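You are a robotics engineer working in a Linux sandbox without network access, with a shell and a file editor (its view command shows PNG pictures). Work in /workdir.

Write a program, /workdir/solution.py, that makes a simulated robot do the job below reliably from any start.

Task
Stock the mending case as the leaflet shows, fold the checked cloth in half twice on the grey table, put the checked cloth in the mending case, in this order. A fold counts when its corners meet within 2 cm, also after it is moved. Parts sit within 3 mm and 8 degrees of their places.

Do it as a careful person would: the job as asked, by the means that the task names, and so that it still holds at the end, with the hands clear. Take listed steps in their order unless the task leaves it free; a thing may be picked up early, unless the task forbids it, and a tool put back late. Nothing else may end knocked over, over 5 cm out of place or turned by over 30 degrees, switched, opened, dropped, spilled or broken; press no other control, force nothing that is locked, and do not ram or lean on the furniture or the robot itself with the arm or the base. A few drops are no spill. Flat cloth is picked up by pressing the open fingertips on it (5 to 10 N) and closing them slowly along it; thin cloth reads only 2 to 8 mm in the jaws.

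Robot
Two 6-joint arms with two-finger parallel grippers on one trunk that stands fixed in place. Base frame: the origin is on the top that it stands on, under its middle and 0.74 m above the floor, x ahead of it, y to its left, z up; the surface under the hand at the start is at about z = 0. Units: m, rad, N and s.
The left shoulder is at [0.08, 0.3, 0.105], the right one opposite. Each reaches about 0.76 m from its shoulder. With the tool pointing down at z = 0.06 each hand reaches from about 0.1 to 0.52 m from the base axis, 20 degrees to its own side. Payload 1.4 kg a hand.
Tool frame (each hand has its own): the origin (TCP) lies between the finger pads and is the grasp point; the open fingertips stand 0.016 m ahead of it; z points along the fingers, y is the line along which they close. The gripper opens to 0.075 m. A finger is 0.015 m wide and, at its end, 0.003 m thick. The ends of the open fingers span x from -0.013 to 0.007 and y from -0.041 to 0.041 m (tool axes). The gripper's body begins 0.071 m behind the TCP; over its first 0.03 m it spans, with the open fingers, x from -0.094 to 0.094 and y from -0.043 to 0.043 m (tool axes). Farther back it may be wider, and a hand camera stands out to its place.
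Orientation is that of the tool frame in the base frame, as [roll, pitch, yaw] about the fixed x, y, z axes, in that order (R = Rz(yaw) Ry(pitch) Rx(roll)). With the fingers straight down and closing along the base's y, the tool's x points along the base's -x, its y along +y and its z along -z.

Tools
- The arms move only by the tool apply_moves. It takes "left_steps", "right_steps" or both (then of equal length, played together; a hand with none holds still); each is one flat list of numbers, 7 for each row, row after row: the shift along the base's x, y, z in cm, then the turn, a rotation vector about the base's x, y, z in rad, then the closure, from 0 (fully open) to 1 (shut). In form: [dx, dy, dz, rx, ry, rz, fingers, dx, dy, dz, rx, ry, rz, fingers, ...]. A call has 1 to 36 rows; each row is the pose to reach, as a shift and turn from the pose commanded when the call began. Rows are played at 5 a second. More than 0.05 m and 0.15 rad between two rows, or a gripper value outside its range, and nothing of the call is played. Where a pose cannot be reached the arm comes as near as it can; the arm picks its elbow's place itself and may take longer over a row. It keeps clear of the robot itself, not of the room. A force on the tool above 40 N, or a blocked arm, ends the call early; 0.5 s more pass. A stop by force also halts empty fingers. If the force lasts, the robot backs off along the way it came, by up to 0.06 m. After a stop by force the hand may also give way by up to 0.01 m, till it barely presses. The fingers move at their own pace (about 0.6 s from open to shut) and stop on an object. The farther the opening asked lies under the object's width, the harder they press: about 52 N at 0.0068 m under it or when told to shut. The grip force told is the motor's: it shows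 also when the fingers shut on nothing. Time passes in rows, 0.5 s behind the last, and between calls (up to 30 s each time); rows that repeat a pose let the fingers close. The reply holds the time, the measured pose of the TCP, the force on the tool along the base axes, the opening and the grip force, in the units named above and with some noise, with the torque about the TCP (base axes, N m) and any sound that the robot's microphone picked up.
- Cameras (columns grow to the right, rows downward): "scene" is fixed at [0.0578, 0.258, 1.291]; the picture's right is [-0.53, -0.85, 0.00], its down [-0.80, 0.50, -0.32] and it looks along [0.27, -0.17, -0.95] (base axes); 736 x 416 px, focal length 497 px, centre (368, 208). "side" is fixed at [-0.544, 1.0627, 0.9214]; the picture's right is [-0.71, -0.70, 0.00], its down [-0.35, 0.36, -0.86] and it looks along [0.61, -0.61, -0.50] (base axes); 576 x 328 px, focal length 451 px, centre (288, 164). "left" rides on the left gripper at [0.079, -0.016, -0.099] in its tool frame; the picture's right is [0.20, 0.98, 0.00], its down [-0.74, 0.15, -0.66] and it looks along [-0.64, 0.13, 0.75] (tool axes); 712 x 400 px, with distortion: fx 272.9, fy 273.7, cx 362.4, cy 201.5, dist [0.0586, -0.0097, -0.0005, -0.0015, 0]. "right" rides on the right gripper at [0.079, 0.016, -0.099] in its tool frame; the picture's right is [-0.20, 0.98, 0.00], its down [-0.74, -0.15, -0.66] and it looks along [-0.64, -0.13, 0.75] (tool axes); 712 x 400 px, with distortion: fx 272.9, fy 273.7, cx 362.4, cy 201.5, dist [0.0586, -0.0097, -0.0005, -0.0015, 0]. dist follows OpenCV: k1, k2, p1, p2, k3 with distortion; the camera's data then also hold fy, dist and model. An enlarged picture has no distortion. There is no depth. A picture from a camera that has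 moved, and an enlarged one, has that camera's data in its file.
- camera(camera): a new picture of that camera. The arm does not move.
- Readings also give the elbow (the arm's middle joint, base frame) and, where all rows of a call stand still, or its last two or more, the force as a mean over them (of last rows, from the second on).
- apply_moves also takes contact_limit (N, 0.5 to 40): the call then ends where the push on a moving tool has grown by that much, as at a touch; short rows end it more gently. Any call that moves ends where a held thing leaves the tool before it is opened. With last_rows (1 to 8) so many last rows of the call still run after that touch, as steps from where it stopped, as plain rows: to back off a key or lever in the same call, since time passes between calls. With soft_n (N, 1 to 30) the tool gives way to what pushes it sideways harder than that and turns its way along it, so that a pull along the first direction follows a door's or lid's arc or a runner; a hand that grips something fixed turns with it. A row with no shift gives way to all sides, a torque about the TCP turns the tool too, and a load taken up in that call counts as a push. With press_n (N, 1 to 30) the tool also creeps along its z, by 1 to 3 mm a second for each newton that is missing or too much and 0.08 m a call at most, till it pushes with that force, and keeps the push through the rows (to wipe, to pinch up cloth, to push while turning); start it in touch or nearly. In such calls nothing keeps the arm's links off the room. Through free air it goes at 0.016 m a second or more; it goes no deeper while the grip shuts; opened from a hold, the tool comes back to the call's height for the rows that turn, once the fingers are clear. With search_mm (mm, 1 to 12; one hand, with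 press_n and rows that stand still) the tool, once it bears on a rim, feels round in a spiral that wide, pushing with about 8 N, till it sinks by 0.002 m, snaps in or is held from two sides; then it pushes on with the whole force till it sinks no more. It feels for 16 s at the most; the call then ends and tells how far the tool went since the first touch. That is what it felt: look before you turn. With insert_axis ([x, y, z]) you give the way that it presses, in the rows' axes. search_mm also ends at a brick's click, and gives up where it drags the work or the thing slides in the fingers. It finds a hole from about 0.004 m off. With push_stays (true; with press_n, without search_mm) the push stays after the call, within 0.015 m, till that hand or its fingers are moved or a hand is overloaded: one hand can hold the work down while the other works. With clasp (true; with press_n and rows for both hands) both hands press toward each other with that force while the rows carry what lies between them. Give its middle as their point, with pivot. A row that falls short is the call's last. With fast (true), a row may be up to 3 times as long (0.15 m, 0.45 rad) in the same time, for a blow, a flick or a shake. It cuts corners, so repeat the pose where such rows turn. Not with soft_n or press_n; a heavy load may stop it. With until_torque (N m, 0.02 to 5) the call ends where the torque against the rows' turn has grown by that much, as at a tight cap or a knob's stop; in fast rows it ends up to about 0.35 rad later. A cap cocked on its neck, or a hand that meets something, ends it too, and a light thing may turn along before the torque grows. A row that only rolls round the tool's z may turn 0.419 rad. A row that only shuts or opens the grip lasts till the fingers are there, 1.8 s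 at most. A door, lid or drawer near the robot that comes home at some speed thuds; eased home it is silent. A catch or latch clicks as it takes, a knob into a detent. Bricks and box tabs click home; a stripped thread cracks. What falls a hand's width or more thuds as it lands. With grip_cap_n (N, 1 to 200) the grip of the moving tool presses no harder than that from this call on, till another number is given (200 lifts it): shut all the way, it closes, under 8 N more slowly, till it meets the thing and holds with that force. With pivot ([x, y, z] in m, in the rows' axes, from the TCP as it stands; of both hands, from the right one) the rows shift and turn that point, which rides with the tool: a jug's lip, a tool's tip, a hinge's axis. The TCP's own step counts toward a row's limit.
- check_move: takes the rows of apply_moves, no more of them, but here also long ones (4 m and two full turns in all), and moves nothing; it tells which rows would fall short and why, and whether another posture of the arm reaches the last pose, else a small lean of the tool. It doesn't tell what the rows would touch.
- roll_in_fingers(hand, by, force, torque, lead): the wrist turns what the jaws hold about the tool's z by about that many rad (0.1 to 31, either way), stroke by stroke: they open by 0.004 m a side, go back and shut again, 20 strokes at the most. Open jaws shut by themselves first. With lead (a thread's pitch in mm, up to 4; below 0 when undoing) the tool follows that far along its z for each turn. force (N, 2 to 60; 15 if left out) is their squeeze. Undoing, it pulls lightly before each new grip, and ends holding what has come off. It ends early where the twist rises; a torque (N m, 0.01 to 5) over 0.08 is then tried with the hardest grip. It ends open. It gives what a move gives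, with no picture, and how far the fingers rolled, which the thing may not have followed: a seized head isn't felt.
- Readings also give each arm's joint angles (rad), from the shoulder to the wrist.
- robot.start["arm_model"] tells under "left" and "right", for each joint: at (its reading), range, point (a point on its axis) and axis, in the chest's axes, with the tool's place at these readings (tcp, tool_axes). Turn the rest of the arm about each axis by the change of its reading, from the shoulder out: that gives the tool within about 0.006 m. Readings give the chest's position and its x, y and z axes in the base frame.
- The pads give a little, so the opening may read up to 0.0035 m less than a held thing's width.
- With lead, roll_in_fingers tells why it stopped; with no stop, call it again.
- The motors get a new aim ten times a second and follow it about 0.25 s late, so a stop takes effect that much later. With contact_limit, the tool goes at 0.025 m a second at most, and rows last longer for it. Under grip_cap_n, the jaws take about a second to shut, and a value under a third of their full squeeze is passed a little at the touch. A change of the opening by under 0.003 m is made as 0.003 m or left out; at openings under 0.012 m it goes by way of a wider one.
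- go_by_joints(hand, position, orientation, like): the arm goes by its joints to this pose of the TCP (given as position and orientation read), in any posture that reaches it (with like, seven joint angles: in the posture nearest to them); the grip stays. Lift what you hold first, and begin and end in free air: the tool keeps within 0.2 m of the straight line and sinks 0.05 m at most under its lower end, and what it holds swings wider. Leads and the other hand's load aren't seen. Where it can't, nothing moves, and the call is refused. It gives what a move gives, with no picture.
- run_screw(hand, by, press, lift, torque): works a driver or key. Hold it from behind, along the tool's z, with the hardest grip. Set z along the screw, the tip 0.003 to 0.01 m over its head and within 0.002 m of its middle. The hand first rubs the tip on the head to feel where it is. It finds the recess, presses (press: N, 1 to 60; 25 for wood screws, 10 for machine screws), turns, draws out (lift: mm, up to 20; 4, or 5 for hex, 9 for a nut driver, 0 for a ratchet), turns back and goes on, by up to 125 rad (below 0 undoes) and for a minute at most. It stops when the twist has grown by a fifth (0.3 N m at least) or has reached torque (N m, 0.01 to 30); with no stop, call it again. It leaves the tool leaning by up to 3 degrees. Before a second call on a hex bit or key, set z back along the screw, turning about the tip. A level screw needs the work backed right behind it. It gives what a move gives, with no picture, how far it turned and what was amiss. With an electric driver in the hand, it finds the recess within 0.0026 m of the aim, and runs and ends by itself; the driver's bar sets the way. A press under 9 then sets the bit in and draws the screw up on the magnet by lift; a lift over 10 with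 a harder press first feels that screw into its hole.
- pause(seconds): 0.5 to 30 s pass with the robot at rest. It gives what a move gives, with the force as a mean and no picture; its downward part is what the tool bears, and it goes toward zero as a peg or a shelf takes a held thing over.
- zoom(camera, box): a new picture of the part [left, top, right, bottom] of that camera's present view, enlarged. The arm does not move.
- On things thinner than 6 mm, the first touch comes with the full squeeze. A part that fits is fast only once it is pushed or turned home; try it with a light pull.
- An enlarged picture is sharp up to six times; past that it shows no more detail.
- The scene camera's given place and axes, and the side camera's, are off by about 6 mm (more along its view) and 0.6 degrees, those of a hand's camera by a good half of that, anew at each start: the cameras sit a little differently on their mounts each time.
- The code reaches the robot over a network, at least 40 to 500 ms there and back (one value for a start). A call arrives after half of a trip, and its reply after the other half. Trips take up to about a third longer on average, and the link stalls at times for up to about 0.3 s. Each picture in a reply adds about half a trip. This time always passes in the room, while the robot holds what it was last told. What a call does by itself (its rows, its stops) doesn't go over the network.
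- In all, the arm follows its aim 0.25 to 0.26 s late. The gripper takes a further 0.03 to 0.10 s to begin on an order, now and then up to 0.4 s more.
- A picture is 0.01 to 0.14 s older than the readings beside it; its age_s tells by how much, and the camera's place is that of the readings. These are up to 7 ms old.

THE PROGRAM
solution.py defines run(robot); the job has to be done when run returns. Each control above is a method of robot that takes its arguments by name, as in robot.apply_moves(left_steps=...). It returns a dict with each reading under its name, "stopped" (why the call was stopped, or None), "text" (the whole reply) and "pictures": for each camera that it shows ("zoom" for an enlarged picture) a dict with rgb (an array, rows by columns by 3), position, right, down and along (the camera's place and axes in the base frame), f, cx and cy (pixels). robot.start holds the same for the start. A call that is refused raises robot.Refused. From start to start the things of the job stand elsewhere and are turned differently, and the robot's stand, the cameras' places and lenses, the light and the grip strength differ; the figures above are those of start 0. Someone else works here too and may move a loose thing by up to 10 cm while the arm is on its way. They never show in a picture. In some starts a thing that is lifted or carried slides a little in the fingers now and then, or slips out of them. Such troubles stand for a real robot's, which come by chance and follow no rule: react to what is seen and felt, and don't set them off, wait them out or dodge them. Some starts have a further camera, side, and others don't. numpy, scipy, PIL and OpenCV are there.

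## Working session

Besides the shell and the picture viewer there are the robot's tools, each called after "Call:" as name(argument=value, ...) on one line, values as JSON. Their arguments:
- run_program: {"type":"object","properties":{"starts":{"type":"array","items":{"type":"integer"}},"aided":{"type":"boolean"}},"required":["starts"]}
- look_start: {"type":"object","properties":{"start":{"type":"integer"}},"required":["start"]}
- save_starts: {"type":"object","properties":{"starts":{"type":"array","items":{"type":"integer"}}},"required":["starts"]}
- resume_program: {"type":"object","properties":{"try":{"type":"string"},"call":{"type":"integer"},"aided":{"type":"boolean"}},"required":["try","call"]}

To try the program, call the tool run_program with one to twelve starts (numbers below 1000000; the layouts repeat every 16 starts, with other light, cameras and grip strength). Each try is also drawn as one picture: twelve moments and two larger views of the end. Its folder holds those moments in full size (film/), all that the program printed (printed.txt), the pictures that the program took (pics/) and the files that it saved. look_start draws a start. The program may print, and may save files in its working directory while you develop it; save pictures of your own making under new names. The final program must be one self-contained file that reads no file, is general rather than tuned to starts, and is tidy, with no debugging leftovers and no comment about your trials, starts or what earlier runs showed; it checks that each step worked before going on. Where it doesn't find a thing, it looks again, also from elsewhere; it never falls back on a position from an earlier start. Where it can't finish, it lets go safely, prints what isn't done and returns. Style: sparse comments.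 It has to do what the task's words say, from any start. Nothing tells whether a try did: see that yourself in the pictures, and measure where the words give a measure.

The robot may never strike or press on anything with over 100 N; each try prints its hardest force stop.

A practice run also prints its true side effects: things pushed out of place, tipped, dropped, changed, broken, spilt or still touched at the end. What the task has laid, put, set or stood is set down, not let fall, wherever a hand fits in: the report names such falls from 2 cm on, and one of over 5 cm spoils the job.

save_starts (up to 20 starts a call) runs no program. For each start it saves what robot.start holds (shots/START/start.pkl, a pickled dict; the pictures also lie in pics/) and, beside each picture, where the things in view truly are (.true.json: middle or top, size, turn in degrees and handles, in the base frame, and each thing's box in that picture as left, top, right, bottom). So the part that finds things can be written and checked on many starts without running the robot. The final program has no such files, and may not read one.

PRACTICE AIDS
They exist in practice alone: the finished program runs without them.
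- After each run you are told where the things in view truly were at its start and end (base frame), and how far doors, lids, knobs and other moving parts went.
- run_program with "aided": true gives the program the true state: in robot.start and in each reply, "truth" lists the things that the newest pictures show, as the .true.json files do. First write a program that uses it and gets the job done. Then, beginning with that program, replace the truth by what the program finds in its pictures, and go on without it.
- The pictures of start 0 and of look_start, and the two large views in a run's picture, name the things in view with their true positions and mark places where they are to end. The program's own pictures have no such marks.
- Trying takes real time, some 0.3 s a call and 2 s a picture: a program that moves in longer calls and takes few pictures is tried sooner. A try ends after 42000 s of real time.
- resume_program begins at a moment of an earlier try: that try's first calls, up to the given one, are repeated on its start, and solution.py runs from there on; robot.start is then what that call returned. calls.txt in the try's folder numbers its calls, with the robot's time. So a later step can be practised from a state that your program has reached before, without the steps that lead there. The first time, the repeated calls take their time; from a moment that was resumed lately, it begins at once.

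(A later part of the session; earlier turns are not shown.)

View /workdir/v/a.png

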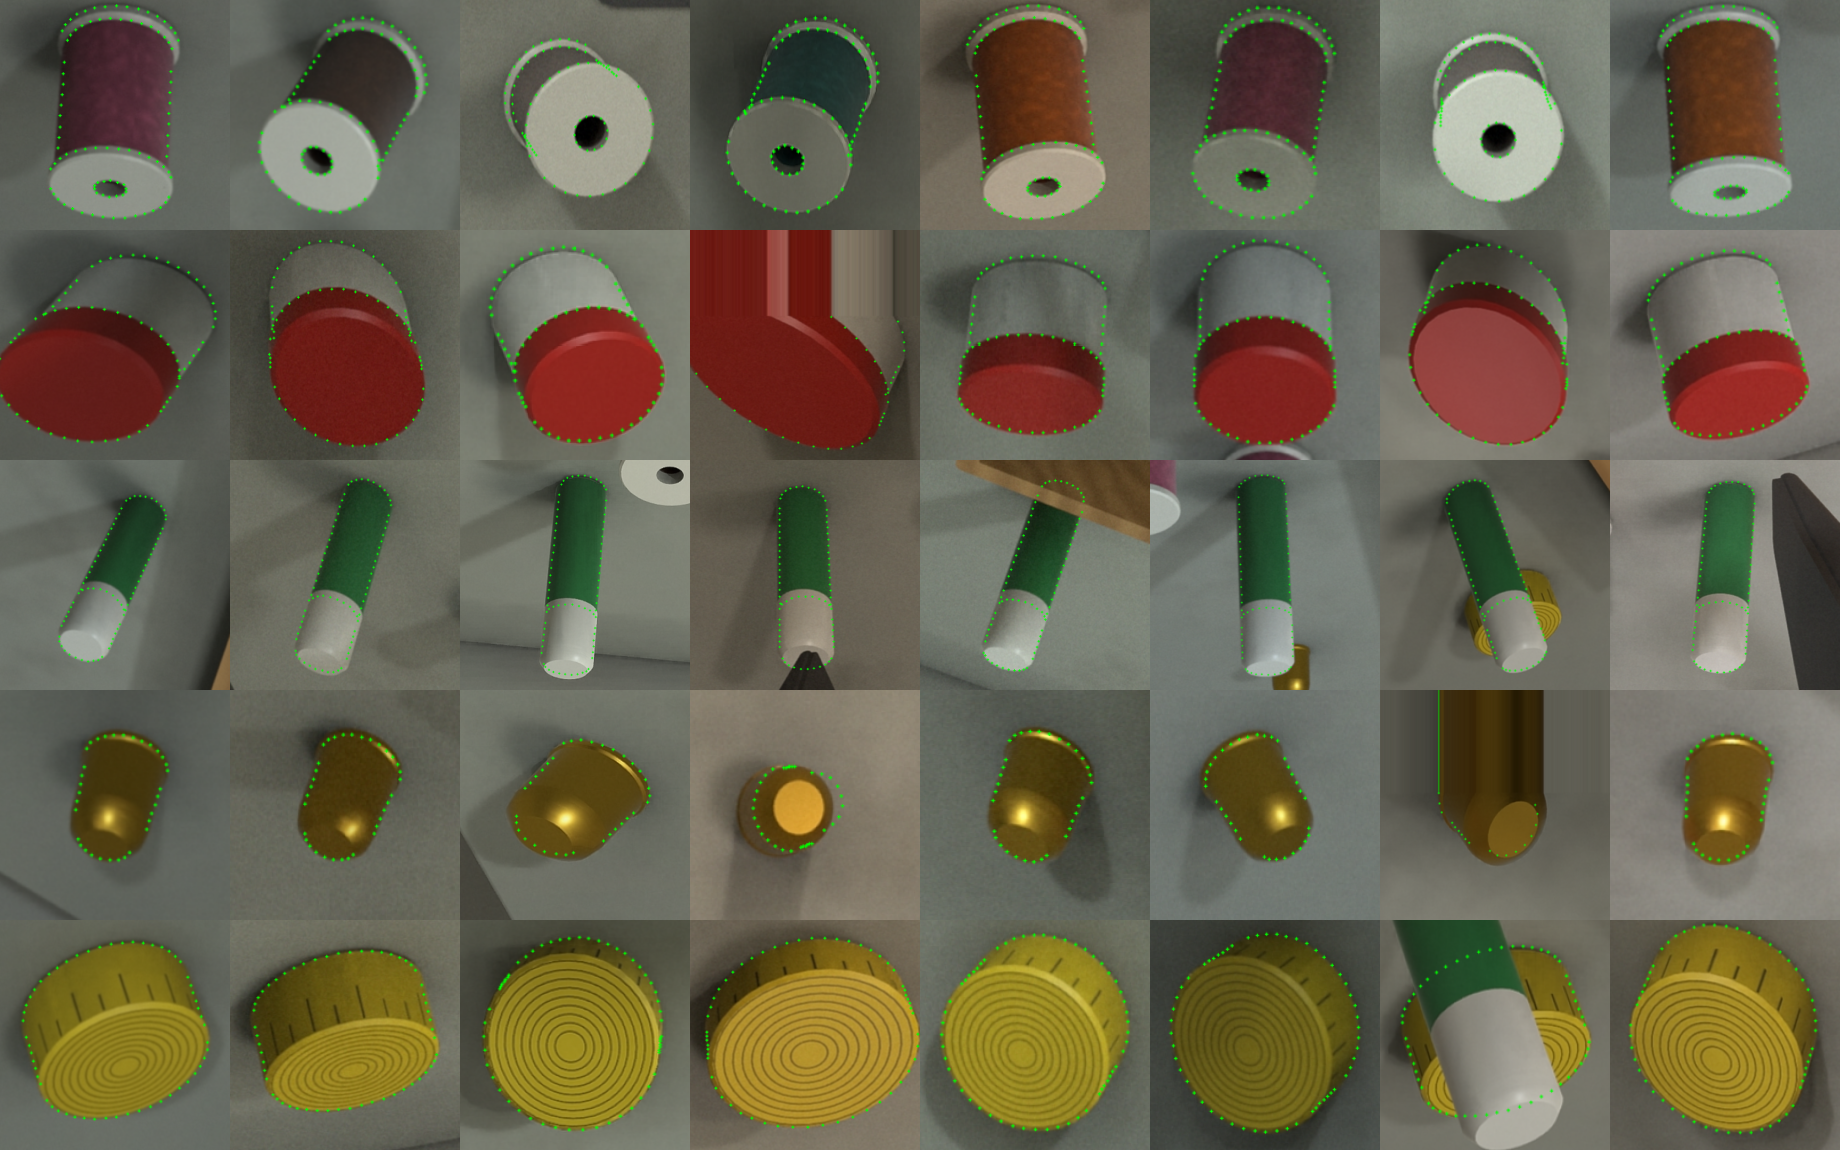

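```bash
cd /workdir && cat > t9.py <<'E'
from devlib import *
S=pickle.load(open('v/sight.pkl','rb')); F=pickle.load(open('v/partfits.pkl','rb'))
def torque(q):
    q=q.copy(); q[:,0]=0; U,Fo,W,T=links(np.eye(4),q)
    xs=[apply(U,[[0,0,.13]])[:,0,0],apply(Fo,[[.12,0,.054]])[:,0,0],apply(W,[[.04,0,-.06]])[:,0,0],apply(T,[[-.044,0,-.16]])[:,0,0],apply(T,[[-.03,0,-.09]])[:,0,0]]
    m=[1.24,.85,.46,.35,.6]
    t=lambda k,x0: 9.81*sum(a*(x-x0) for a,x in zip(m[k:],xs[k:]))
    z=0*xs[0]
    return np.c_[z,t(0,U[:,0,3]),t(1,Fo[:,0,3]),t(2,W[:,0,3]),z,z]
data=[]
for run,s in S.items():
    i=int(run.split('start')[1]); s=[x for x in s if x[2]=='learn_room']
    case=truecase(i); R,C,_=map(np.array,zip(*s)); P=trueparts(i)
    obs=[(m['read'],unit(apply(inverse(m['frame']),foot+.015*Z)),P[n]+.015*Z) for m,n,foot in F if run in m['file'].split('/') and not(n=='thimble' and i in(6,14))]
    data.append((i,R,case@C,*map(np.array,zip(*obs))))
for label,tilt,comp,mean,use in (('plain',1e-6,1e-7,[0,0,0],0),('tilt',.012,1e-7,[0,0,0],0),('comp',1e-6,.01,[0,0,0],0),('comp+parts',1e-6,.01,[0,0,0],1),('both+parts',.012,.01,[0,0,0],1)):
  print(label)
  for i,R,C,Q,U,P in data:
    sig=np.r_[[.04]*6,[.004]*3,[.006]*3,.02,.02,.01,tilt,tilt,1e-6,[comp]*3]
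    def g(w):
        u=w*sig; root=nudged(ROOTS['right'],u[12:18]); M=nudged(CAMERA,u[6:12]); k=np.r_[0,u[18:21]+mean,0,0]
        miss=(backward(root,C@inverse(M))-R-u[:6]-k*torque(R))/PLAY
        cam=forward(root,Q+u[:6]+k*torque(Q))@M; ray=(cam[:,:3,:3]@U[...,None])[...,0]; hit=place(cam)+ray*((.015-cam[:,2,3])/ray[:,2])[:,None]
        return miss,(ray-unit(P-place(cam)))/.006,hit-P
    def f(w):
        a,b,_=g(w); return np.r_[a.ravel(),b.ravel()*use,w]
    r=least_squares(f,np.zeros(21)); a,b,e=g(r.x)
    print('  ',i,(r.x*sig*1000).round().astype(int)[:18] if comp>1e-4 else '',(r.x*sig*1000)[18:].round(1),(np.sqrt((a**2).mean(0))*PLAY*1000).round(1),round(r.cost),'parts rms',(np.sqrt((e**2).sum(1).mean())*1000).round(1))
E
python3 t9.py
```

```text
plain
   0  [-0.  0.  0.] [2.4 1.5 1.7 3.8 2.2 2.7] 20 parts rms 4.2
   1  [-0. -0. -0.] [2.8 2.9 1.6 2.6 7.1 2.7] 39 parts rms 5.9
   12  [-0.  0.  0.] [2.6 2.7 2.2 2.5 4.5 4. ] 38 parts rms 2.6
   14  [0. 0. 0.] [2.5 1.8 2.  4.  1.6 2.5] 24 parts rms 2.9
   2  [ 0. -0.  0.] [2.8 0.8 1.2 2.7 3.2 1.8] 15 parts rms 4.7
   5  [-0.  0.  0.] [2.5 2.  2.3 2.6 4.3 3.3] 29 parts rms 4.0
   6  [-0.  0.  0.] [2.6 2.9 2.8 2.5 3.9 2.1] 44 parts rms 3.4
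   9  [-0. -0.  0.] [3.9 1.8 1.8 2.6 5.4 2.3] 30 parts rms 3.5
tilt
   0  [-0.  0.  0.] [2.7 1.1 1.5 3.4 2.  1.8] 16 parts rms 5.5
   1  [ 0. -0.  0.] [3.3 2.3 1.4 2.8 1.9 2.4] 25 parts rms 6.7
   12  [0. 0. 0.] [1.9 1.  0.8 3.  1.8 1.8] 12 parts rms 4.1
   14  [0. 0. 0.] [2.4 0.4 0.4 3.5 1.3 0.9] 8 parts rms 3.2
   2  [ 0. -0.  0.] [2.7 0.7 1.  3.1 2.7 2. ] 14 parts rms 4.6
   5  [-0.  0.  0.] [2.9 0.8 1.2 3.1 2.  2. ] 13 parts rms 5.1
   6  [-0.  0.  0.] [2.7 1.8 1.5 2.5 2.3 1.1] 20 parts rms 5.9
   9  [ 0. -0.  0.] [3.7 1.3 1.6 3.2 2.1 2.1] 21 parts rms 3.9
comp
   0 [ -5  -1  -9 -38  -9 -14  -2  -3   1   6   7   1  -9   0   0   0   0   0] [0.1 1.6 6.3] [2.4 1.5 1.6 2.6 2.1 2.7] 19 parts rms 3.4
   1 [ 9  2 17 -3 40 11  4 -1 -1  1  1  1 -6  2 -9  0  0  0] [-1.6 -8.2 -4.8] [3.  2.5 1.4 3.  7.1 2.8] 35 parts rms 14.8
   12 [  1   3   6 -77   3   9  -3   1  -4  -2  -5   0 -16  -1   3   0   0   0] [-0.6  1.6  1.7] [2.2 2.5 2.2 2.3 4.5 3.8] 36 parts rms 2.7
   14 [ -8   0 -18  -9 -25  32   4   0  -3  -2   1   1  -2  -3   1   0   0   0] [0.4 4.5 6.3] [2.5 1.8 2.  2.4 1.6 2.5] 22 parts rms 3.7
   2 [-12  -3  -2 -46 -45 -48   2   1  -3   1  -5  -1 -13   0  -2   0   0   0] [-0.  -2.1  6.8] [2.8 0.8 1.1 1.9 3.2 1.7] 14 parts rms 4.1
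   5 [  7   3 -29  12  37  33   2   1  -1  -3  -2   0   2   0  -2   0   0   0] [-0.1  5.8  3.5] [2.4 1.9 2.1 1.3 4.2 3.3] 26 parts rms 4.2
   6 [ -5  10 -70  26  -8  68   2  -2   2   2   1   2   2  -4  -2   0   0   0] [ 0.2 11.9  1.5] [2.4 2.7 2.3 1.7 3.7 2. ] 37 parts rms 5.0
   9 [  7  -3  22 -55  15  19  -4  -3   1   2  -4   1 -11   0  -1   0   0   0] [-0.3 -2.6  3.3] [4.  1.7 1.8 2.4 5.4 2.4] 30 parts rms 4.4
comp+parts
   0 [ -3  -1  -8 -37 -11 -14  -2  -3   1   6   8   1  -9   0   0   0   0   0] [0.  1.1 6.2] [2.6 1.7 1.6 2.8 2.7 2.7] 26 parts rms 2.3
   1 [  8 -10  27 -26  38   9   4   0  -3  -2   0   0  -4   2  -3   0   0   0] [ 0.5 -2.7  2.3] [3.1 3.4 1.4 4.6 7.9 3.1] 59 parts rms 2.0
   12 [  2   2  18 -76   2   9  -2   1  -4  -3  -5   0 -16  -1   2   0   0   0] [-0.8 -1.1  4.3] [2.5 2.6 2.1 2.6 4.9 3.9] 42 parts rms 1.8
   14 [ -8  -1   9  -7 -25  32   4   0  -4  -3   0   1  -1  -3  -1   0   0   0] [-0.2 -1.5 11.2] [2.4 1.9 2.  3.7 1.8 2.5] 30 parts rms 1.8
   2 [-12  -5   0 -50 -47 -47   2   1  -3   0  -5  -1 -13   0  -1   0   0   0] [ 0.2 -1.3  8.4] [3.  1.1 1.1 2.3 3.8 1.8] 24 parts rms 2.2
   5 [  8   2 -13  11  35  34   2   2  -2  -5  -2   0   2   1  -3   0   0   0] [-0.3  2.8  2.2] [2.8 2.  2.  2.8 5.4 3.4] 33 parts rms 1.7
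   6 [ -4   9 -45  24  -9  68   2  -2   1   1   3   2   3  -4  -2   0   0   0] [-0.   7.  -1.8] [2.7 2.8 2.5 2.9 3.8 2.3] 46 parts rms 2.3
   9 [  7  -4  16 -58  14  19  -4  -3   1   1  -3   1 -11   0   0   0   0   0] [ 0.1 -0.4  3.2] [4.  1.9 1.7 2.6 5.6 2.3] 35 parts rms 2.1
both+parts
   0 [ -4  -1  -6 -39 -15 -14  -2  -3   1   6   8   1  -9  -1   1  -3  -4   0] [0.2 1.3 7.2] [2.8 1.2 1.5 2.7 3.  1.9] 23 parts rms 2.4
   1 [  9   3  17 -21  40  10   5   0   1  -1   3   0  -3   3  -2   2 -19   0] [ 1.2 -2.1  8.8] [3.3 2.6 1.1 2.4 2.3 2.4] 30 parts rms 1.3
   12 [  0   9  16 -79  -6   9  -2   1  -3  -2  -4   0 -15  -2   4  -2 -18   0] [0.3 0.4 8.9] [1.9 1.  0.8 2.1 2.1 1.7] 14 parts rms 1.5
   14 [ -9  -1  15 -10 -35  32   4   0  -4  -2   1   1   0  -4   0  -8  -6   0] [ 0.1 -1.6 12.4] [2.4 0.4 0.3 2.3 1.7 1. ] 12 parts rms 1.6
   2 [-12  -2  -4 -50 -43 -47   2   1  -2   0  -5  -1 -13   0  -1   1  -6   0] [ 0.5 -0.6  9.4] [2.9 0.9 0.9 2.5 3.2 2. ] 21 parts rms 2.0
   5 [  7   6 -11   8  28  33   2   2   0  -4   0   0   3   0  -1  -1 -13   0] [0.5 3.2 6.5] [3.  0.8 1.3 2.1 2.8 1.9] 16 parts rms 1.5
   6 [ -6  13 -31  22 -18  67   2  -2   2   2   4   2   4  -5  -1  -4 -13   0] [0.3 5.1 5.7] [2.8 1.7 1.3 1.4 1.9 1.1] 23 parts rms 2.0
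   9 [  7   2   7 -57  18  19  -4  -3   3   1  -2   1 -10   0   1   2 -12   0] [0.7 1.4 4.7] [3.7 1.1 1.5 2.7 2.1 2. ] 23 parts rms 1.7
```

```bash
cd /workdir && sed -i "s/^for label,tilt,comp,mean,use in .*/for label,tilt,comp,mean,use in (('a',.012,1e-7,[0,0,.008],0),('b',.012,1e-7,[.0005,.0005,.008],0),('c',.012,1e-7,[.001,.001,.008],0),('d',.012,1e-7,[.0007,.0007,.012],0),('e',.012,1e-7,[.0015,0,.008],0)):/" t9.py && python3 t9.py | awk '{if(NF==1)printf "\n%s",$0; else printf "  %s/%s",$(NF-3),$NF}'; python3 - <<'E'
exec(open('/workdir/t9.py').read().split('data=[]')[0])
print()
q=np.random.default_rng(0).uniform([-1,-.5,-1,-1.5,-.3,-2],[1,1.2,1,0,.3,2],(500,6)); t=torque(q); c=np.cumsum(q[:,1:4],1); A=np.c_[np.sin(c),np.cos(c)]
print(np.linalg.lstsq(A,t[:,1:4],rcond=None)[0].T.round(2))
E
```

```text
a  15/4.2  25/4.9  11/2.5  7/2.3  12/3.4  12/3.3  19/3.4  20/2.6
b  16/3.7  25/3.6  11/2.0  7/2.1  12/3.1  13/3.1  19/3.2  19/2.2
c  18/3.4  25/2.6  13/1.9  9/2.2  13/3.0  15/3.0  22/3.1  19/2.5
d  17/3.4  25/2.8  12/2.0  7/2.1  12/3.0  13/2.6  20/2.4  19/2.6
e  22/3.2  26/2.2  16/2.1  14/2.5  15/2.9  20/3.3  27/3.6  22/2.7
[[ 7.44  1.28 -1.42  0.01  4.38  0.15]
 [ 0.    1.28 -1.42  0.01  4.38  0.15]
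 [ 0.   -0.   -1.42  0.01 -0.01  0.15]]
```

```bash
cd /workdir && python3 - <<'E'
p='/workdir/src/1_geometry.py'; s=open(p).read()
s=s.replace('''def in_range(''','''def sag(joints):
    """How far the joints give under the arm's weight, unseen by the motors."""
    upper, fore, hand = np.cumsum(joints[..., 1:4], -1).T
    wrist = -1.42 * np.sin(hand)
    elbow = wrist + 1.28 * np.sin(fore) + 4.38 * np.cos(fore)
    return np.array([elbow + 7.44 * np.sin(upper), elbow, wrist]).T * [.0008, .0008, .009] @ np.eye(6)[1:4]


def in_range(''')
open(p,'w').write(s)
p='/workdir/src/5_robot.py'; s=open(p).read()
s=s.replace('''    @property
    def joints(self):
        return self.read_joints() + self.offsets
''','''    def true_joints(self, read_pose):
        joints = backward(ROOTS[self.side], read_pose) + self.offsets
        return joints + sag(joints)

    @property
    def joints(self):
        return self.true_joints(self.read_pose())
''')
s=s.replace("forward(self.root, backward(ROOTS[self.side], self.aim) + self.offsets)","forward(self.root, self.true_joints(self.aim))")
s=s.replace('''        return forward(ROOTS[self.side], backward(self.root, np.array(tools)) - self.offsets)''','''        joints = backward(self.root, np.array(tools))
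        return forward(ROOTS[self.side], joints - sag(joints - sag(joints)) - self.offsets)''')
s=s.replace('''            miss = (backward(root, cameras @ inverse(mount)) - readings - offsets) / PLAY
            miss = np.nan_to_num(miss, nan=50)
''','''            miss = backward(root, cameras @ inverse(mount)) - readings - offsets - sag(readings + offsets)
            miss = np.nan_to_num(miss / PLAY, nan=50)
''')
open(p,'w').write(s)
p='/workdir/src/4_parts.py'; s=open(p).read()
s=s.replace("        self.colours = [","        self.args = arcs, flanks, patches  #D\n        self.colours = [")
s=s.replace("(7.7, 45, NEAR","(7.7, 43, NEAR").replace("(7.5, 3, 7.5, 42), (7.7, 48, 7.7, 58)","(7.5, 3, 7.5, 40), (7.7, 45, 7.7, 58)").replace("(8.3, 4, 7.7, 15)","(8.5, 4, 7.9, 15)")
open(p,'w').write(s)
E
cat > dims.py <<'E'
from devlib import *
from scipy.sparse import lil_matrix
def fitdims(kind,items,sigma=.6,rounds=3):
    """items: (view, part, position sigma(3), tilt sigma)"""
    names=THREADS if kind=='spool' else [kind]; sh=SHAPES[names[0]]; arcs,flanks,patches=sh.args
    nd=2*len(arcs)+2*len(flanks)
    def shape(d):
        A=[(r+d[2*i],z+d[2*i+1],*rest) for i,(r,z,*rest) in enumerate(arcs)]; e=d[2*len(arcs):]
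        Fl=[(r0+e[2*i],z0,r1+e[2*i+1],z1) for i,(r0,z0,r1,z1) in enumerate(flanks)]
        E=sh.edge.copy(); k=0
        for (r,z,*_),(r2,z2,*_) in zip(arcs,A): n=4+int(r); E[k:k+n,0]=r2/1e3; E[k:k+n,1]=z2/1e3; k+=n
        for r0,z0,r1,z1 in Fl: n=3+int((z1-z0)/3); E[k:k+2*n,0]=np.repeat(np.linspace(r0,r1,n),2)/1e3; k+=2*n
        return E,A,Fl
    group=np.concatenate([[i]*(4+int(a[0])) for i,a in enumerate(arcs)]+[[len(arcs)+i]*2*(3+int((f[3]-f[1])/3)) for i,f in enumerate(flanks)])
    u=np.zeros(nd+6*len(items))
    def lay(E,j,u):
        v,p,*_=items[j]; c=u[nd+6*j:nd+6*j+6]*np.r_[items[j][2],[items[j][3]]*3]
        a,b,c=sh.lay_out(E,(p.foot+c[:3])[None],unit(p.axis+np.cross(c[3:],p.axis))[None],v.eye); return a[0],b[0],c[0]
    for reach in (.0012,.0007,.0005)[:rounds]:
        E=shape(u)[0]; obs=[]
        for j,(v,p,*_) in enumerate(items):
            pts,tan,shown=lay(E,j,u); found,px,ac=v.edges(pts[shown],tan[shown],reach,np.outer(E[shown,6],np.ones(3))); obs.append((np.flatnonzero(shown)[found],px,ac,v.scale(p.middle)*.00012))
        def f(u):
            E=shape(u)[0]
            m=np.concatenate([((items[j][0].project(lay(E,j,u)[0][i])-px)*ac).sum(1)/s for j,(i,px,ac,s) in enumerate(obs)])
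            return np.r_[np.sign(m)*np.sqrt(np.log1p(m**2))*.4,u[:nd]/sigma,u[nd:]]
        n=sum(len(o[0]) for o in obs); J=lil_matrix((n+len(u),len(u))); J[:n,:nd]=1; k=0
        for j,o in enumerate(obs): J[k:k+len(o[0]),nd+6*j:nd+6*j+6]=1; k+=len(o[0])
        for j in range(len(u)): J[n+j,j]=1
        r=least_squares(f,u,jac_sparsity=J,max_nfev=25); u=r.x
    E,A,Fl=shape(u); g=group[np.concatenate([o[0] for o in obs])]; m=np.sqrt(np.expm1((r.fun[:n]/.4)**2))*.12
    print(kind,len(items))
    for i,a in enumerate(A+Fl): print('   ',np.round(a,2).tolist(),(g==i).sum(),np.median(m[g==i]).round(3) if (g==i).any() else '')
    return u[nd:].reshape(-1,6)
E
python3 t7.py; python3 t8.py >/dev/null; cat > t10.py <<'E'
from dims import *
F=pickle.load(open('v/partfits.pkl','rb'))
for kind in ['spool','pin pot','tape measure','thimble','needle tube']:
    items=[(load(m),Part(n,foot),[.01,.01,.002],.004) for m,n,foot in F if n==kind or kind=='spool' and n in THREADS]
    items=[x for x in items if x[0].shows(x[0].project(x[1].outline(x[0].eye)[0])).mean()>.9 and unit(x[0].eye-x[1].foot)[2]<.93]
    u=fitdims(kind,items); print((u[:,2]*2).round(1))
E
python3 t10.py
```

```text
spool 31
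    [12.37, 33.96, 1.0, 1.0, 0.0] 496 0.042
    [12.5, 34.0, 0.0, 2.0, 0.0] 0 
    [3.34, 33.83, 0.0, 1.0, 1.0] 217 0.038
    [3.33, 33.88, 1.0, 1.0, 1.0] 217 0.026
    [12.71, 31.46, 0.0, 0.0, -1.0] 461 0.032
    [11.57, 2.13, 0.0, 0.0, 1.0] 460 0.03
    [12.8, 1.1, 0.0, 0.0, 0.0] 489 0.039
    [12.5, 0.0, 1.0, 3.0, 0.0] 0 
    [11.8, 6.0, 11.83, 26.0] 541 0.043
[ 2.5  2.   2.6 -2.2 -1.7 -1.2 -0.3  1.8 -2.5 -0.5 -2.4  2.6 -0.5 -0.4  1.9 -0.9  0.  -1.9 -2.3 -0.2  0.8  0.6  2.7  0.4  0.8 -1.7 -1.6  2.8 -0.4  0.6  2.7]
pin pot 7
    [14.56, 26.02, 1.0, 1.0, 0.0] 126 0.095
    [14.3, 26.0, 0.0, 2.0, 0.0] 0 
    [14.71, 18.29, 0.0, 0.0, 0.0] 126 0.035
    [13.95, 0.91, 0.0, 0.0, 0.0] 117 0.042
    [13.5, 0.0, 1.0, 3.0, 0.0] 0 
    [14.14, 3.0, 14.25, 14.0] 81 0.045
    [14.62, 20.0, 14.71, 24.0] 56 0.042
[-2.9 -0.6  1.5  1.9  0.  -1.   3.5]
tape measure 8
    [17.99, 15.64, 1.0, 1.0, 0.0] 148 0.094
    [17.7, 16.0, 0.0, 2.0, 0.0] 0 
    [17.99, 0.47, 0.0, 0.0, 0.0] 142 0.057
    [17.7, 0.0, 1.0, 3.0, 0.0] 0 
    [18.18, 2.0, 18.02, 14.0] 109 0.125
[ 1.9  0.7 -0.4 -0.6  0.  -0.7 -0.2  0.5]
thimble 6
    [9.19, 0.06, 0.0, 0.0, 0.0] 76 0.031
    [9.0, 0.5, 1.0, 3.0, 0.0] 0 
    [5.97, 21.51, 1.0, 1.0, 0.0] 36 0.093
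    [8.6, 4.0, 8.38, 15.0] 72 0.059
[-0.2  1.7 -0.3 -1.4  1.2  0.2]
needle tube 6
    [6.75, 62.22, 1.0, 1.0, 0.0] 66 0.049
    [7.0, 61.0, 0.0, 2.0, 0.0] 0 
    [8.02, 42.54, 0.0, 0.0, -1.0] 63 0.023
    [7.51, -0.29, 0.0, 0.0, 0.0] 57 0.103
    [7.3, 0.0, 1.0, 3.0, 0.0] 0 
    [7.96, 3.0, 8.1, 40.0] 178 0.05
    [8.13, 45.0, 8.19, 58.0] 84 0.067
[-2.1  1.3  3.4  1.6  1.2 -0.2]
```

```bash
cd /workdir && python3 - <<'E'
p='/workdir/src/4_parts.py'; s=open(p).read()
a=s.index("def spool(");b=s.index("class Part")
s=s[:a]+'''def spool(thread):
    return Shape(12.6, 34, 24.5, 14,
                 [(12.3, 34, FAR, TOP_SEEN, 0), (12.4, 34, NEAR, TOP_HIDDEN, 0),
                  (3.3, 33.9, NEAR, TOP_SEEN, 1), (3.3, 33.9, FAR, TOP_SEEN, 1),
                  (12.6, 31.5, NEAR, ALWAYS, -1), (11.5, 2.3, NEAR, ALWAYS, 1),
                  (12.65, 1.1, NEAR, ALWAYS, 0), (12.4, 0, FAR, FOOT_SEEN, 0)],
                 [(11.7, 6, 11.7, 26)],
                 [(thread, 11.7, (7, 14, 21), NEAR, ALWAYS), ('white', 8.5, (34,), FAR, TOP_SEEN)])


SHAPES = {thread: spool(thread) for thread in THREADS}
SHAPES['pin pot'] = Shape(
    14.6, 26, 29, 12,
    [(14.45, 26, FAR, TOP_SEEN, 0), (14.3, 26, NEAR, TOP_HIDDEN, 0), (14.6, 18.2, NEAR, ALWAYS, 0),
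     (13.85, .8, NEAR, ALWAYS, 0), (13.85, .5, FAR, FOOT_SEEN, 0)],
    [(14.05, 3, 14.05, 14), (14.55, 20, 14.55, 24)],
    [('red', 14.5, (22,), NEAR, ALWAYS), ('red', 10, (26,), FAR, TOP_SEEN),
     ('clear', 14, (5, 11), NEAR, ALWAYS)])
SHAPES['tape measure'] = Shape(
    18, 16, 36, 7.5,
    [(17.9, 15.6, FAR, TOP_SEEN, 0), (17.9, 15.6, NEAR, TOP_HIDDEN, 0), (17.9, .4, NEAR, ALWAYS, 0),
     (17.9, .4, FAR, FOOT_SEEN, 0)],
    [(18, 2, 18, 14)],
    [('yellow', 18, (4, 11), NEAR, ALWAYS), ('yellow', 13, (16,), FAR, TOP_SEEN)])
SHAPES['thimble'] = Shape(
    9.1, 22, 17, 12,
    [(9.1, .2, NEAR, ALWAYS, 0), (9.1, .2, FAR, FOOT_SEEN, 0), (5.9, 21.5, FAR, TOP_SEEN, 0)],
    [(8.5, 4, 8.3, 15)],
    [('gold', 8.3, (4, 10, 16), NEAR, ALWAYS), ('gold', 3, (22,), FAR, TOP_SEEN)])
SHAPES['needle tube'] = Shape(
    8.1, 61.5, 16, 30,
    [(6.7, 61.7, FAR, TOP_SEEN, 0), (6.7, 61.7, NEAR, TOP_HIDDEN, 0), (7.95, 42.3, NEAR, ALWAYS, -1),
     (7.45, 0, NEAR, ALWAYS, 0), (7.45, 0, FAR, FOOT_SEEN, 0)],
    [(7.9, 3, 7.9, 40), (8.05, 45, 8.05, 58)],
    [('green', 7.9, (6, 17, 28, 38), NEAR, ALWAYS), ('clear', 8, (49, 56), NEAR, ALWAYS)])


'''+s[b:]
open(p,'w').write(s)
E
cat > t11.py <<'E'
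from devlib import *
import collections
F=pickle.load(open('v/partfits.pkl','rb')); S=collections.defaultdict(list)
for m,n,foot in F:
    v=load(m); sh=SHAPES[n]; pts,_,shown=sh.lay_out(sh.patch,foot[None],Z[None],v.eye); rgb=lookup(v.soft,v.project(pts[0]))
    for i,c in enumerate(sh.colours):
        x=np.median(rgb[sh.patch[:,6]==i],0); S[c+str(i)].append([*(tint(x)-v.cast),x.mean()/v.level,unit(v.eye-foot)[2],*(tint(grey_of(v.rgb))-v.cast)])
for k,a in S.items():
    print(k,np.percentile(a,[0,15,50,85,100],axis=0).T[:3].round(2).tolist())
for k in ('brown0','grey0'): print(np.round(S[k],2))
E
python3 t8.py >/dev/null; python3 t11.py
```

```text
pink0 [[0.42, 0.44, 0.55, 0.63, 0.65], [0.13, 0.13, 0.16, 0.22, 0.22], [0.49, 0.51, 0.58, 0.74, 0.86]]
white1 [[-0.01, -0.01, -0.0, 0.0, 0.01], [-0.11, -0.08, -0.06, -0.05, -0.04], [0.85, 1.28, 1.48, 1.56, 1.66]]
orange0 [[0.44, 0.45, 0.52, 0.59, 0.61], [-0.77, -0.65, -0.49, -0.37, -0.37], [0.32, 0.51, 0.56, 0.64, 0.77]]
grey0 [[-0.06, -0.06, -0.04, -0.03, -0.01], [-0.05, -0.04, 0.01, 0.02, 0.02], [0.44, 0.5, 0.58, 0.82, 1.07]]
teal0 [[-0.75, -0.61, -0.49, -0.32, -0.23], [-0.06, -0.04, -0.01, 0.0, 0.01], [0.33, 0.42, 0.48, 0.58, 0.77]]
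red0 [[0.46, 1.0, 1.11, 1.25, 1.29], [-0.22, -0.22, -0.17, -0.13, -0.12], [0.39, 0.41, 0.46, 0.53, 0.59]]
red1 [[0.72, 1.11, 1.21, 1.3, 1.35], [-0.21, -0.19, -0.15, -0.12, -0.02], [0.55, 0.59, 0.61, 0.68, 0.84]]
clear2 [[-0.03, -0.02, -0.01, 0.02, 0.24], [-0.09, -0.08, -0.07, -0.04, -0.04], [0.6, 0.89, 1.03, 1.08, 1.19]]
brown0 [[0.04, 0.05, 0.12, 0.29, 0.31], [-0.24, -0.23, -0.11, -0.06, -0.05], [0.28, 0.33, 0.45, 0.68, 0.7]]
green0 [[-0.76, -0.73, -0.72, -0.68, -0.65], [-0.56, -0.56, -0.51, -0.5, -0.48], [0.38, 0.4, 0.43, 0.47, 0.48]]
clear1 [[-0.02, -0.02, -0.01, 0.01, 0.01], [-0.09, -0.07, -0.05, -0.04, -0.03], [1.04, 1.17, 1.25, 1.37, 1.48]]
gold0 [[0.23, 0.23, 0.25, 0.26, 0.28], [-1.33, -1.33, -1.17, -1.13, -1.08], [0.44, 0.45, 0.48, 0.53, 0.56]]
gold1 [[0.19, 0.24, 0.25, 0.26, 0.26], [-1.29, -1.25, -1.17, -1.05, -0.75], [0.48, 0.52, 0.55, 0.61, 0.61]]
yellow0 [[0.11, 0.11, 0.12, 0.14, 0.14], [-1.53, -1.41, -1.26, -1.05, -0.93], [0.54, 0.57, 0.65, 0.78, 0.84]]
yellow1 [[0.11, 0.12, 0.14, 0.14, 0.15], [-1.4, -1.26, -1.22, -0.39, -0.17], [0.96, 0.98, 1.05, 1.19, 1.25]]
[[ 0.18 -0.12  0.43  0.8  -0.01 -0.07]
 [ 0.04 -0.05  0.68  0.97 -0.01 -0.07]
 [ 0.29 -0.24  0.34  0.59 -0.02 -0.08]
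 [ 0.11 -0.11  0.47  0.95 -0.02 -0.07]
 [ 0.04 -0.05  0.67  0.97 -0.03 -0.07]
 [ 0.31 -0.24  0.28  0.53 -0.02 -0.06]
 [ 0.14 -0.14  0.32  0.81 -0.02 -0.08]
 [ 0.09 -0.07  0.7   0.96 -0.02 -0.08]]
[[-0.05  0.02  0.44  0.56 -0.01 -0.08]
 [-0.06  0.01  0.5   0.6  -0.01 -0.08]
 [-0.06  0.02  0.55  0.76 -0.02 -0.08]
 [-0.03 -0.    0.83  0.97 -0.02 -0.07]
 [-0.04  0.01  0.71  0.87 -0.03 -0.07]
 [-0.01 -0.04  1.07  0.99 -0.02 -0.07]
 [-0.05  0.02  0.61  0.58 -0.03 -0.07]
 [-0.03 -0.05  0.52  0.96 -0.02 -0.08]]
```

```bash
cd /workdir && python3 - <<'E'
p='/workdir/src/2_vision.py'; s=open(p).read()
a=s.index("    'pink': (");b=s.index("    'blue'")
s=s[:a]+'''    'pink': (.58, .16, .36, .18, .15, 1.8),
    'orange': (.6, -.66, .24, .42, .15, 1.8),
    'teal': (-.62, -.02, .45, .15, .1, 1.5),
    'brown': (.24, -.19, .2, .19, .1, .75),
    'grey': (-.05, .01, .08, .09, .2, .85),
    'red': (1.25, -.15, .6, .28, .1, 2),
    'yellow': (.13, -1.25, .09, .75, .3, 2.5),
    'gold': (.26, -1.25, .1, .6, .15, 1.6),
    'green': (-.72, -.53, .4, .28, .1, 1.5),
    'white': (0, -.06, .13, .17, .9, 5),
    'clear': (0, -.05, .15, .15, .55, 5),
'''+s[b:]
open(p,'w').write(s)
p='/workdir/src/4_parts.py'; s=open(p).read()
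s+='''

def distinct(parts):
    """The best of the guesses that share a place."""
    kept = []
    for part in sorted(parts, key=lambda part: -part.merit):
        if all(norm(part.middle - other.middle) > .017 for other in kept):
            kept.append(part)
    return kept
'''
open(p,'w').write(s)
E
cat > t12.py <<'E'
from devlib import *
import devlib,collections; devlib.VERB=0
out=pickle.load(open('v/partviews.pkl','rb'))
for i,V in out.items():
    P=trueparts(i); room=Room(); room.case=truecase(i); room.table=V[0]['table']; room.leaflet=V[0]['leaflet']
    spots=apply(room.table,grid(span(.38,.003),span(.585,.003),[0])); spots=spots[(room.distance(spots)>.004)&(body_distance(spots)>0)]
    for m in V:
        if m['camera']=='right' and m['focal']>300: continue
        v=load(m); t0=time.time(); sp=spots if m['camera']=='scene' else spots[norm(spots-v.eye)<.5]
        found=distinct([p for n in SHAPES for p in find_standing(v,n,sp,5)])
        vis={n for n in P if v.shows(v.project(P[n]+[[0,0,.02]]))[0] and (m['camera']=='scene' or norm(P[n]-v.eye)<.5)}; row=[]; fp=[]
        for p in found:
            n=min(P,key=lambda n:norm(P[n]-p.foot))
            if norm(P[n]-p.foot)<.02: row.append(f'{p.merit*100:.0f}'+('' if n==p.name else f'({n[:4]}>{p.name[:4]} {unit(v.eye-p.foot)[2]:.2f})')); vis.discard(n)
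            else: fp.append(f'{p.name[:4]}{p.merit*100:.0f}')
        print(i,m['camera'][0],*row,'| miss',*[n[:4] for n in vis],'| fp',*fp[:3],round(time.time()-t0,1))
E
python3 t12.py
```

```text
0 s 77 58 53(oran>brow 0.85) 48 46(pink>brow 0.86) 40(teal>grey 0.94) 36 35 33 | miss | fp 1.4
0 s 84 67 62 62 60 | miss | fp 0.4
0 s 92 82 81 68 66 66(oran>brow 0.85) 65 60 | miss | fp 0.5
0 r 80 79 71 35 | miss | fp 0.4
0 r 81 80 54(teal>grey 0.97) 31 | miss | fp 0.4
0 r 85 84 70 69 64 55 | miss pink | fp 0.3
0 r 89 84 74 69 62 | miss brow | fp need29 0.3
0 r 93 83 | miss pin  | fp 0.3
1 s 66 57(oran>brow 0.94) 54 40(teal>grey 0.92) 39 36 28(pink>brow 0.95) 27 27(brow>teal 0.98) | miss | fp 1.5
1 s 84(oran>brow 0.94) 74 55 50(brow>grey 0.98) | miss | fp 0.5
1 s 81 77 75 75 74 42 | miss | fp 0.4
1 r 73 62(oran>brow 0.79) | miss | fp 0.3
1 r 88 83 78 57 | miss | fp oran22 0.4
1 r 62 41(brow>grey 0.97) 29 | miss | fp 0.3
1 r 85 76 53 | miss | fp need30 oran29 0.3
1 r 86 76 | miss | fp 0.3
1 r 88 87 29 | miss | fp 0.3
12 s 79 58(oran>brow 0.85) 44(pink>brow 0.87) 43 40 39 33 33 | miss thim | fp grey20 1.4
12 s 92 79 71 70 70(oran>brow 0.85) 65 36 | miss | fp 0.4
12 s 94 78 77 75 73 69 69(oran>brow 0.85) 67 64 | miss | fp 0.6
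12 r 87 74 71 | miss | fp oran26 0.3
12 r 86 77 67 62 | miss | fp 0.3
12 r 75 69 | miss | fp 0.3
12 r 88 84 52(oran>brow 0.86) | miss need | fp need64 need27 0.3
12 r 88 81 81 80 65(oran>brow 0.77) 54 | miss | fp need40 0.4
12 r 84 82 29 | miss | fp need22 0.3
12 r 88 87 77 | miss | fp 0.4
14 s 80 58(oran>brow 0.89) 49 42 42 40(pink>brow 0.90) 40 24 23 | miss | fp 1.5
14 s 92 80 79 76 74 73 69 | miss | fp 0.4
14 s 94 83 82 82 79 77(oran>brow 0.89) 75 74 | miss | fp 0.5
14 r 80 77 71 | miss pin  | fp 0.4
14 r 77 75 | miss | fp 0.4
14 r 86 84 78 75 | miss | fp 0.3
14 r 80 78 72 44 26 | miss | fp 0.3
14 r 71 51 | miss | fp 0.3
2 s 80 58(oran>brow 0.93) 52(teal>grey 0.97) 51 44(pink>brow 0.96) 40 30 27 | miss need | fp 1.5
2 s 90 77(oran>brow 0.93) 75 60 58(pink>brow 0.96) 56 | miss | fp 0.5
2 s 68 56 55(pink>brow 0.96) 55 21 | miss need | fp 0.5
2 r 81 72 70 54 40 | miss | fp need43 need25 0.4
2 r 92 82 82 55(oran>brow 0.78) 46 | miss | fp 0.4
2 r 80 78 74 73 49 | miss | fp need38 0.4
2 r 75 44(brow>grey 0.97) | miss | fp 0.3
2 r 55 | miss | fp need22 0.3
2 r 93 81(oran>brow 0.95) 51 | miss | fp 0.3
5 s 64 54 52 47(oran>brow 0.68) 46 43 41 27(thim>brow 0.68) | miss brow | fp 1.3
5 s 93 89 88 86 83 82 80 64 | miss | fp 0.4
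5 s 92 90 89 88 86 85 83 66 | miss | fp 0.5
5 r 83 77 77 72 68 45 | miss thim | fp need23 0.3
5 r 81 81 79 72 | miss thim | fp need33 need25 0.4
5 r 75 46 | miss | fp 0.3
5 r 71 64(oran>brow 0.77) 31 | miss | fp 0.3
5 r 90 74 70 53 | miss | fp 0.3
6 s 53 46 42 41 29 | miss teal grey brow | fp 1.4
6 s 90 88 84 81 58 38 32 | miss | fp 0.4
6 s 90 89 88 85 83 27 21 | miss | fp need29 need27 pink21 0.4
6 r 85 82 80 79 72 | miss | fp oran33 need26 oran22 0.3
6 r 86 82 81 64 58 | miss thim | fp need27 0.4
6 r 86 80 79 64 31 25(tape>need 0.40) | miss | fp need34 0.3
6 r 86 86 30 | miss | fp 0.3
6 r 89 88 86 86 30(tape>need 0.57) | miss | fp 0.4
9 s 80 50(oran>brow 0.98) 43(teal>grey 0.97) 41 38(pink>brow 0.98) 33 32(grey>brow 0.96) 27 | miss need | fp 1.5
9 s 93 69 68 58(pink>brow 0.98) 41(grey>brow 0.96) | miss | fp 0.5
9 s 92 80(oran>brow 0.98) 67 64 57(pink>brow 0.98) 52(teal>grey 0.97) 47(grey>brow 0.96) 40 | miss need | fp 0.7
9 r 94 83 82 79 73 70 66 | miss | fp need33 0.4
9 r 86 69 52 | miss | fp need32 0.3
9 r 46 38 | miss | fp 0.3
9 r 71 | miss | fp 0.3
```

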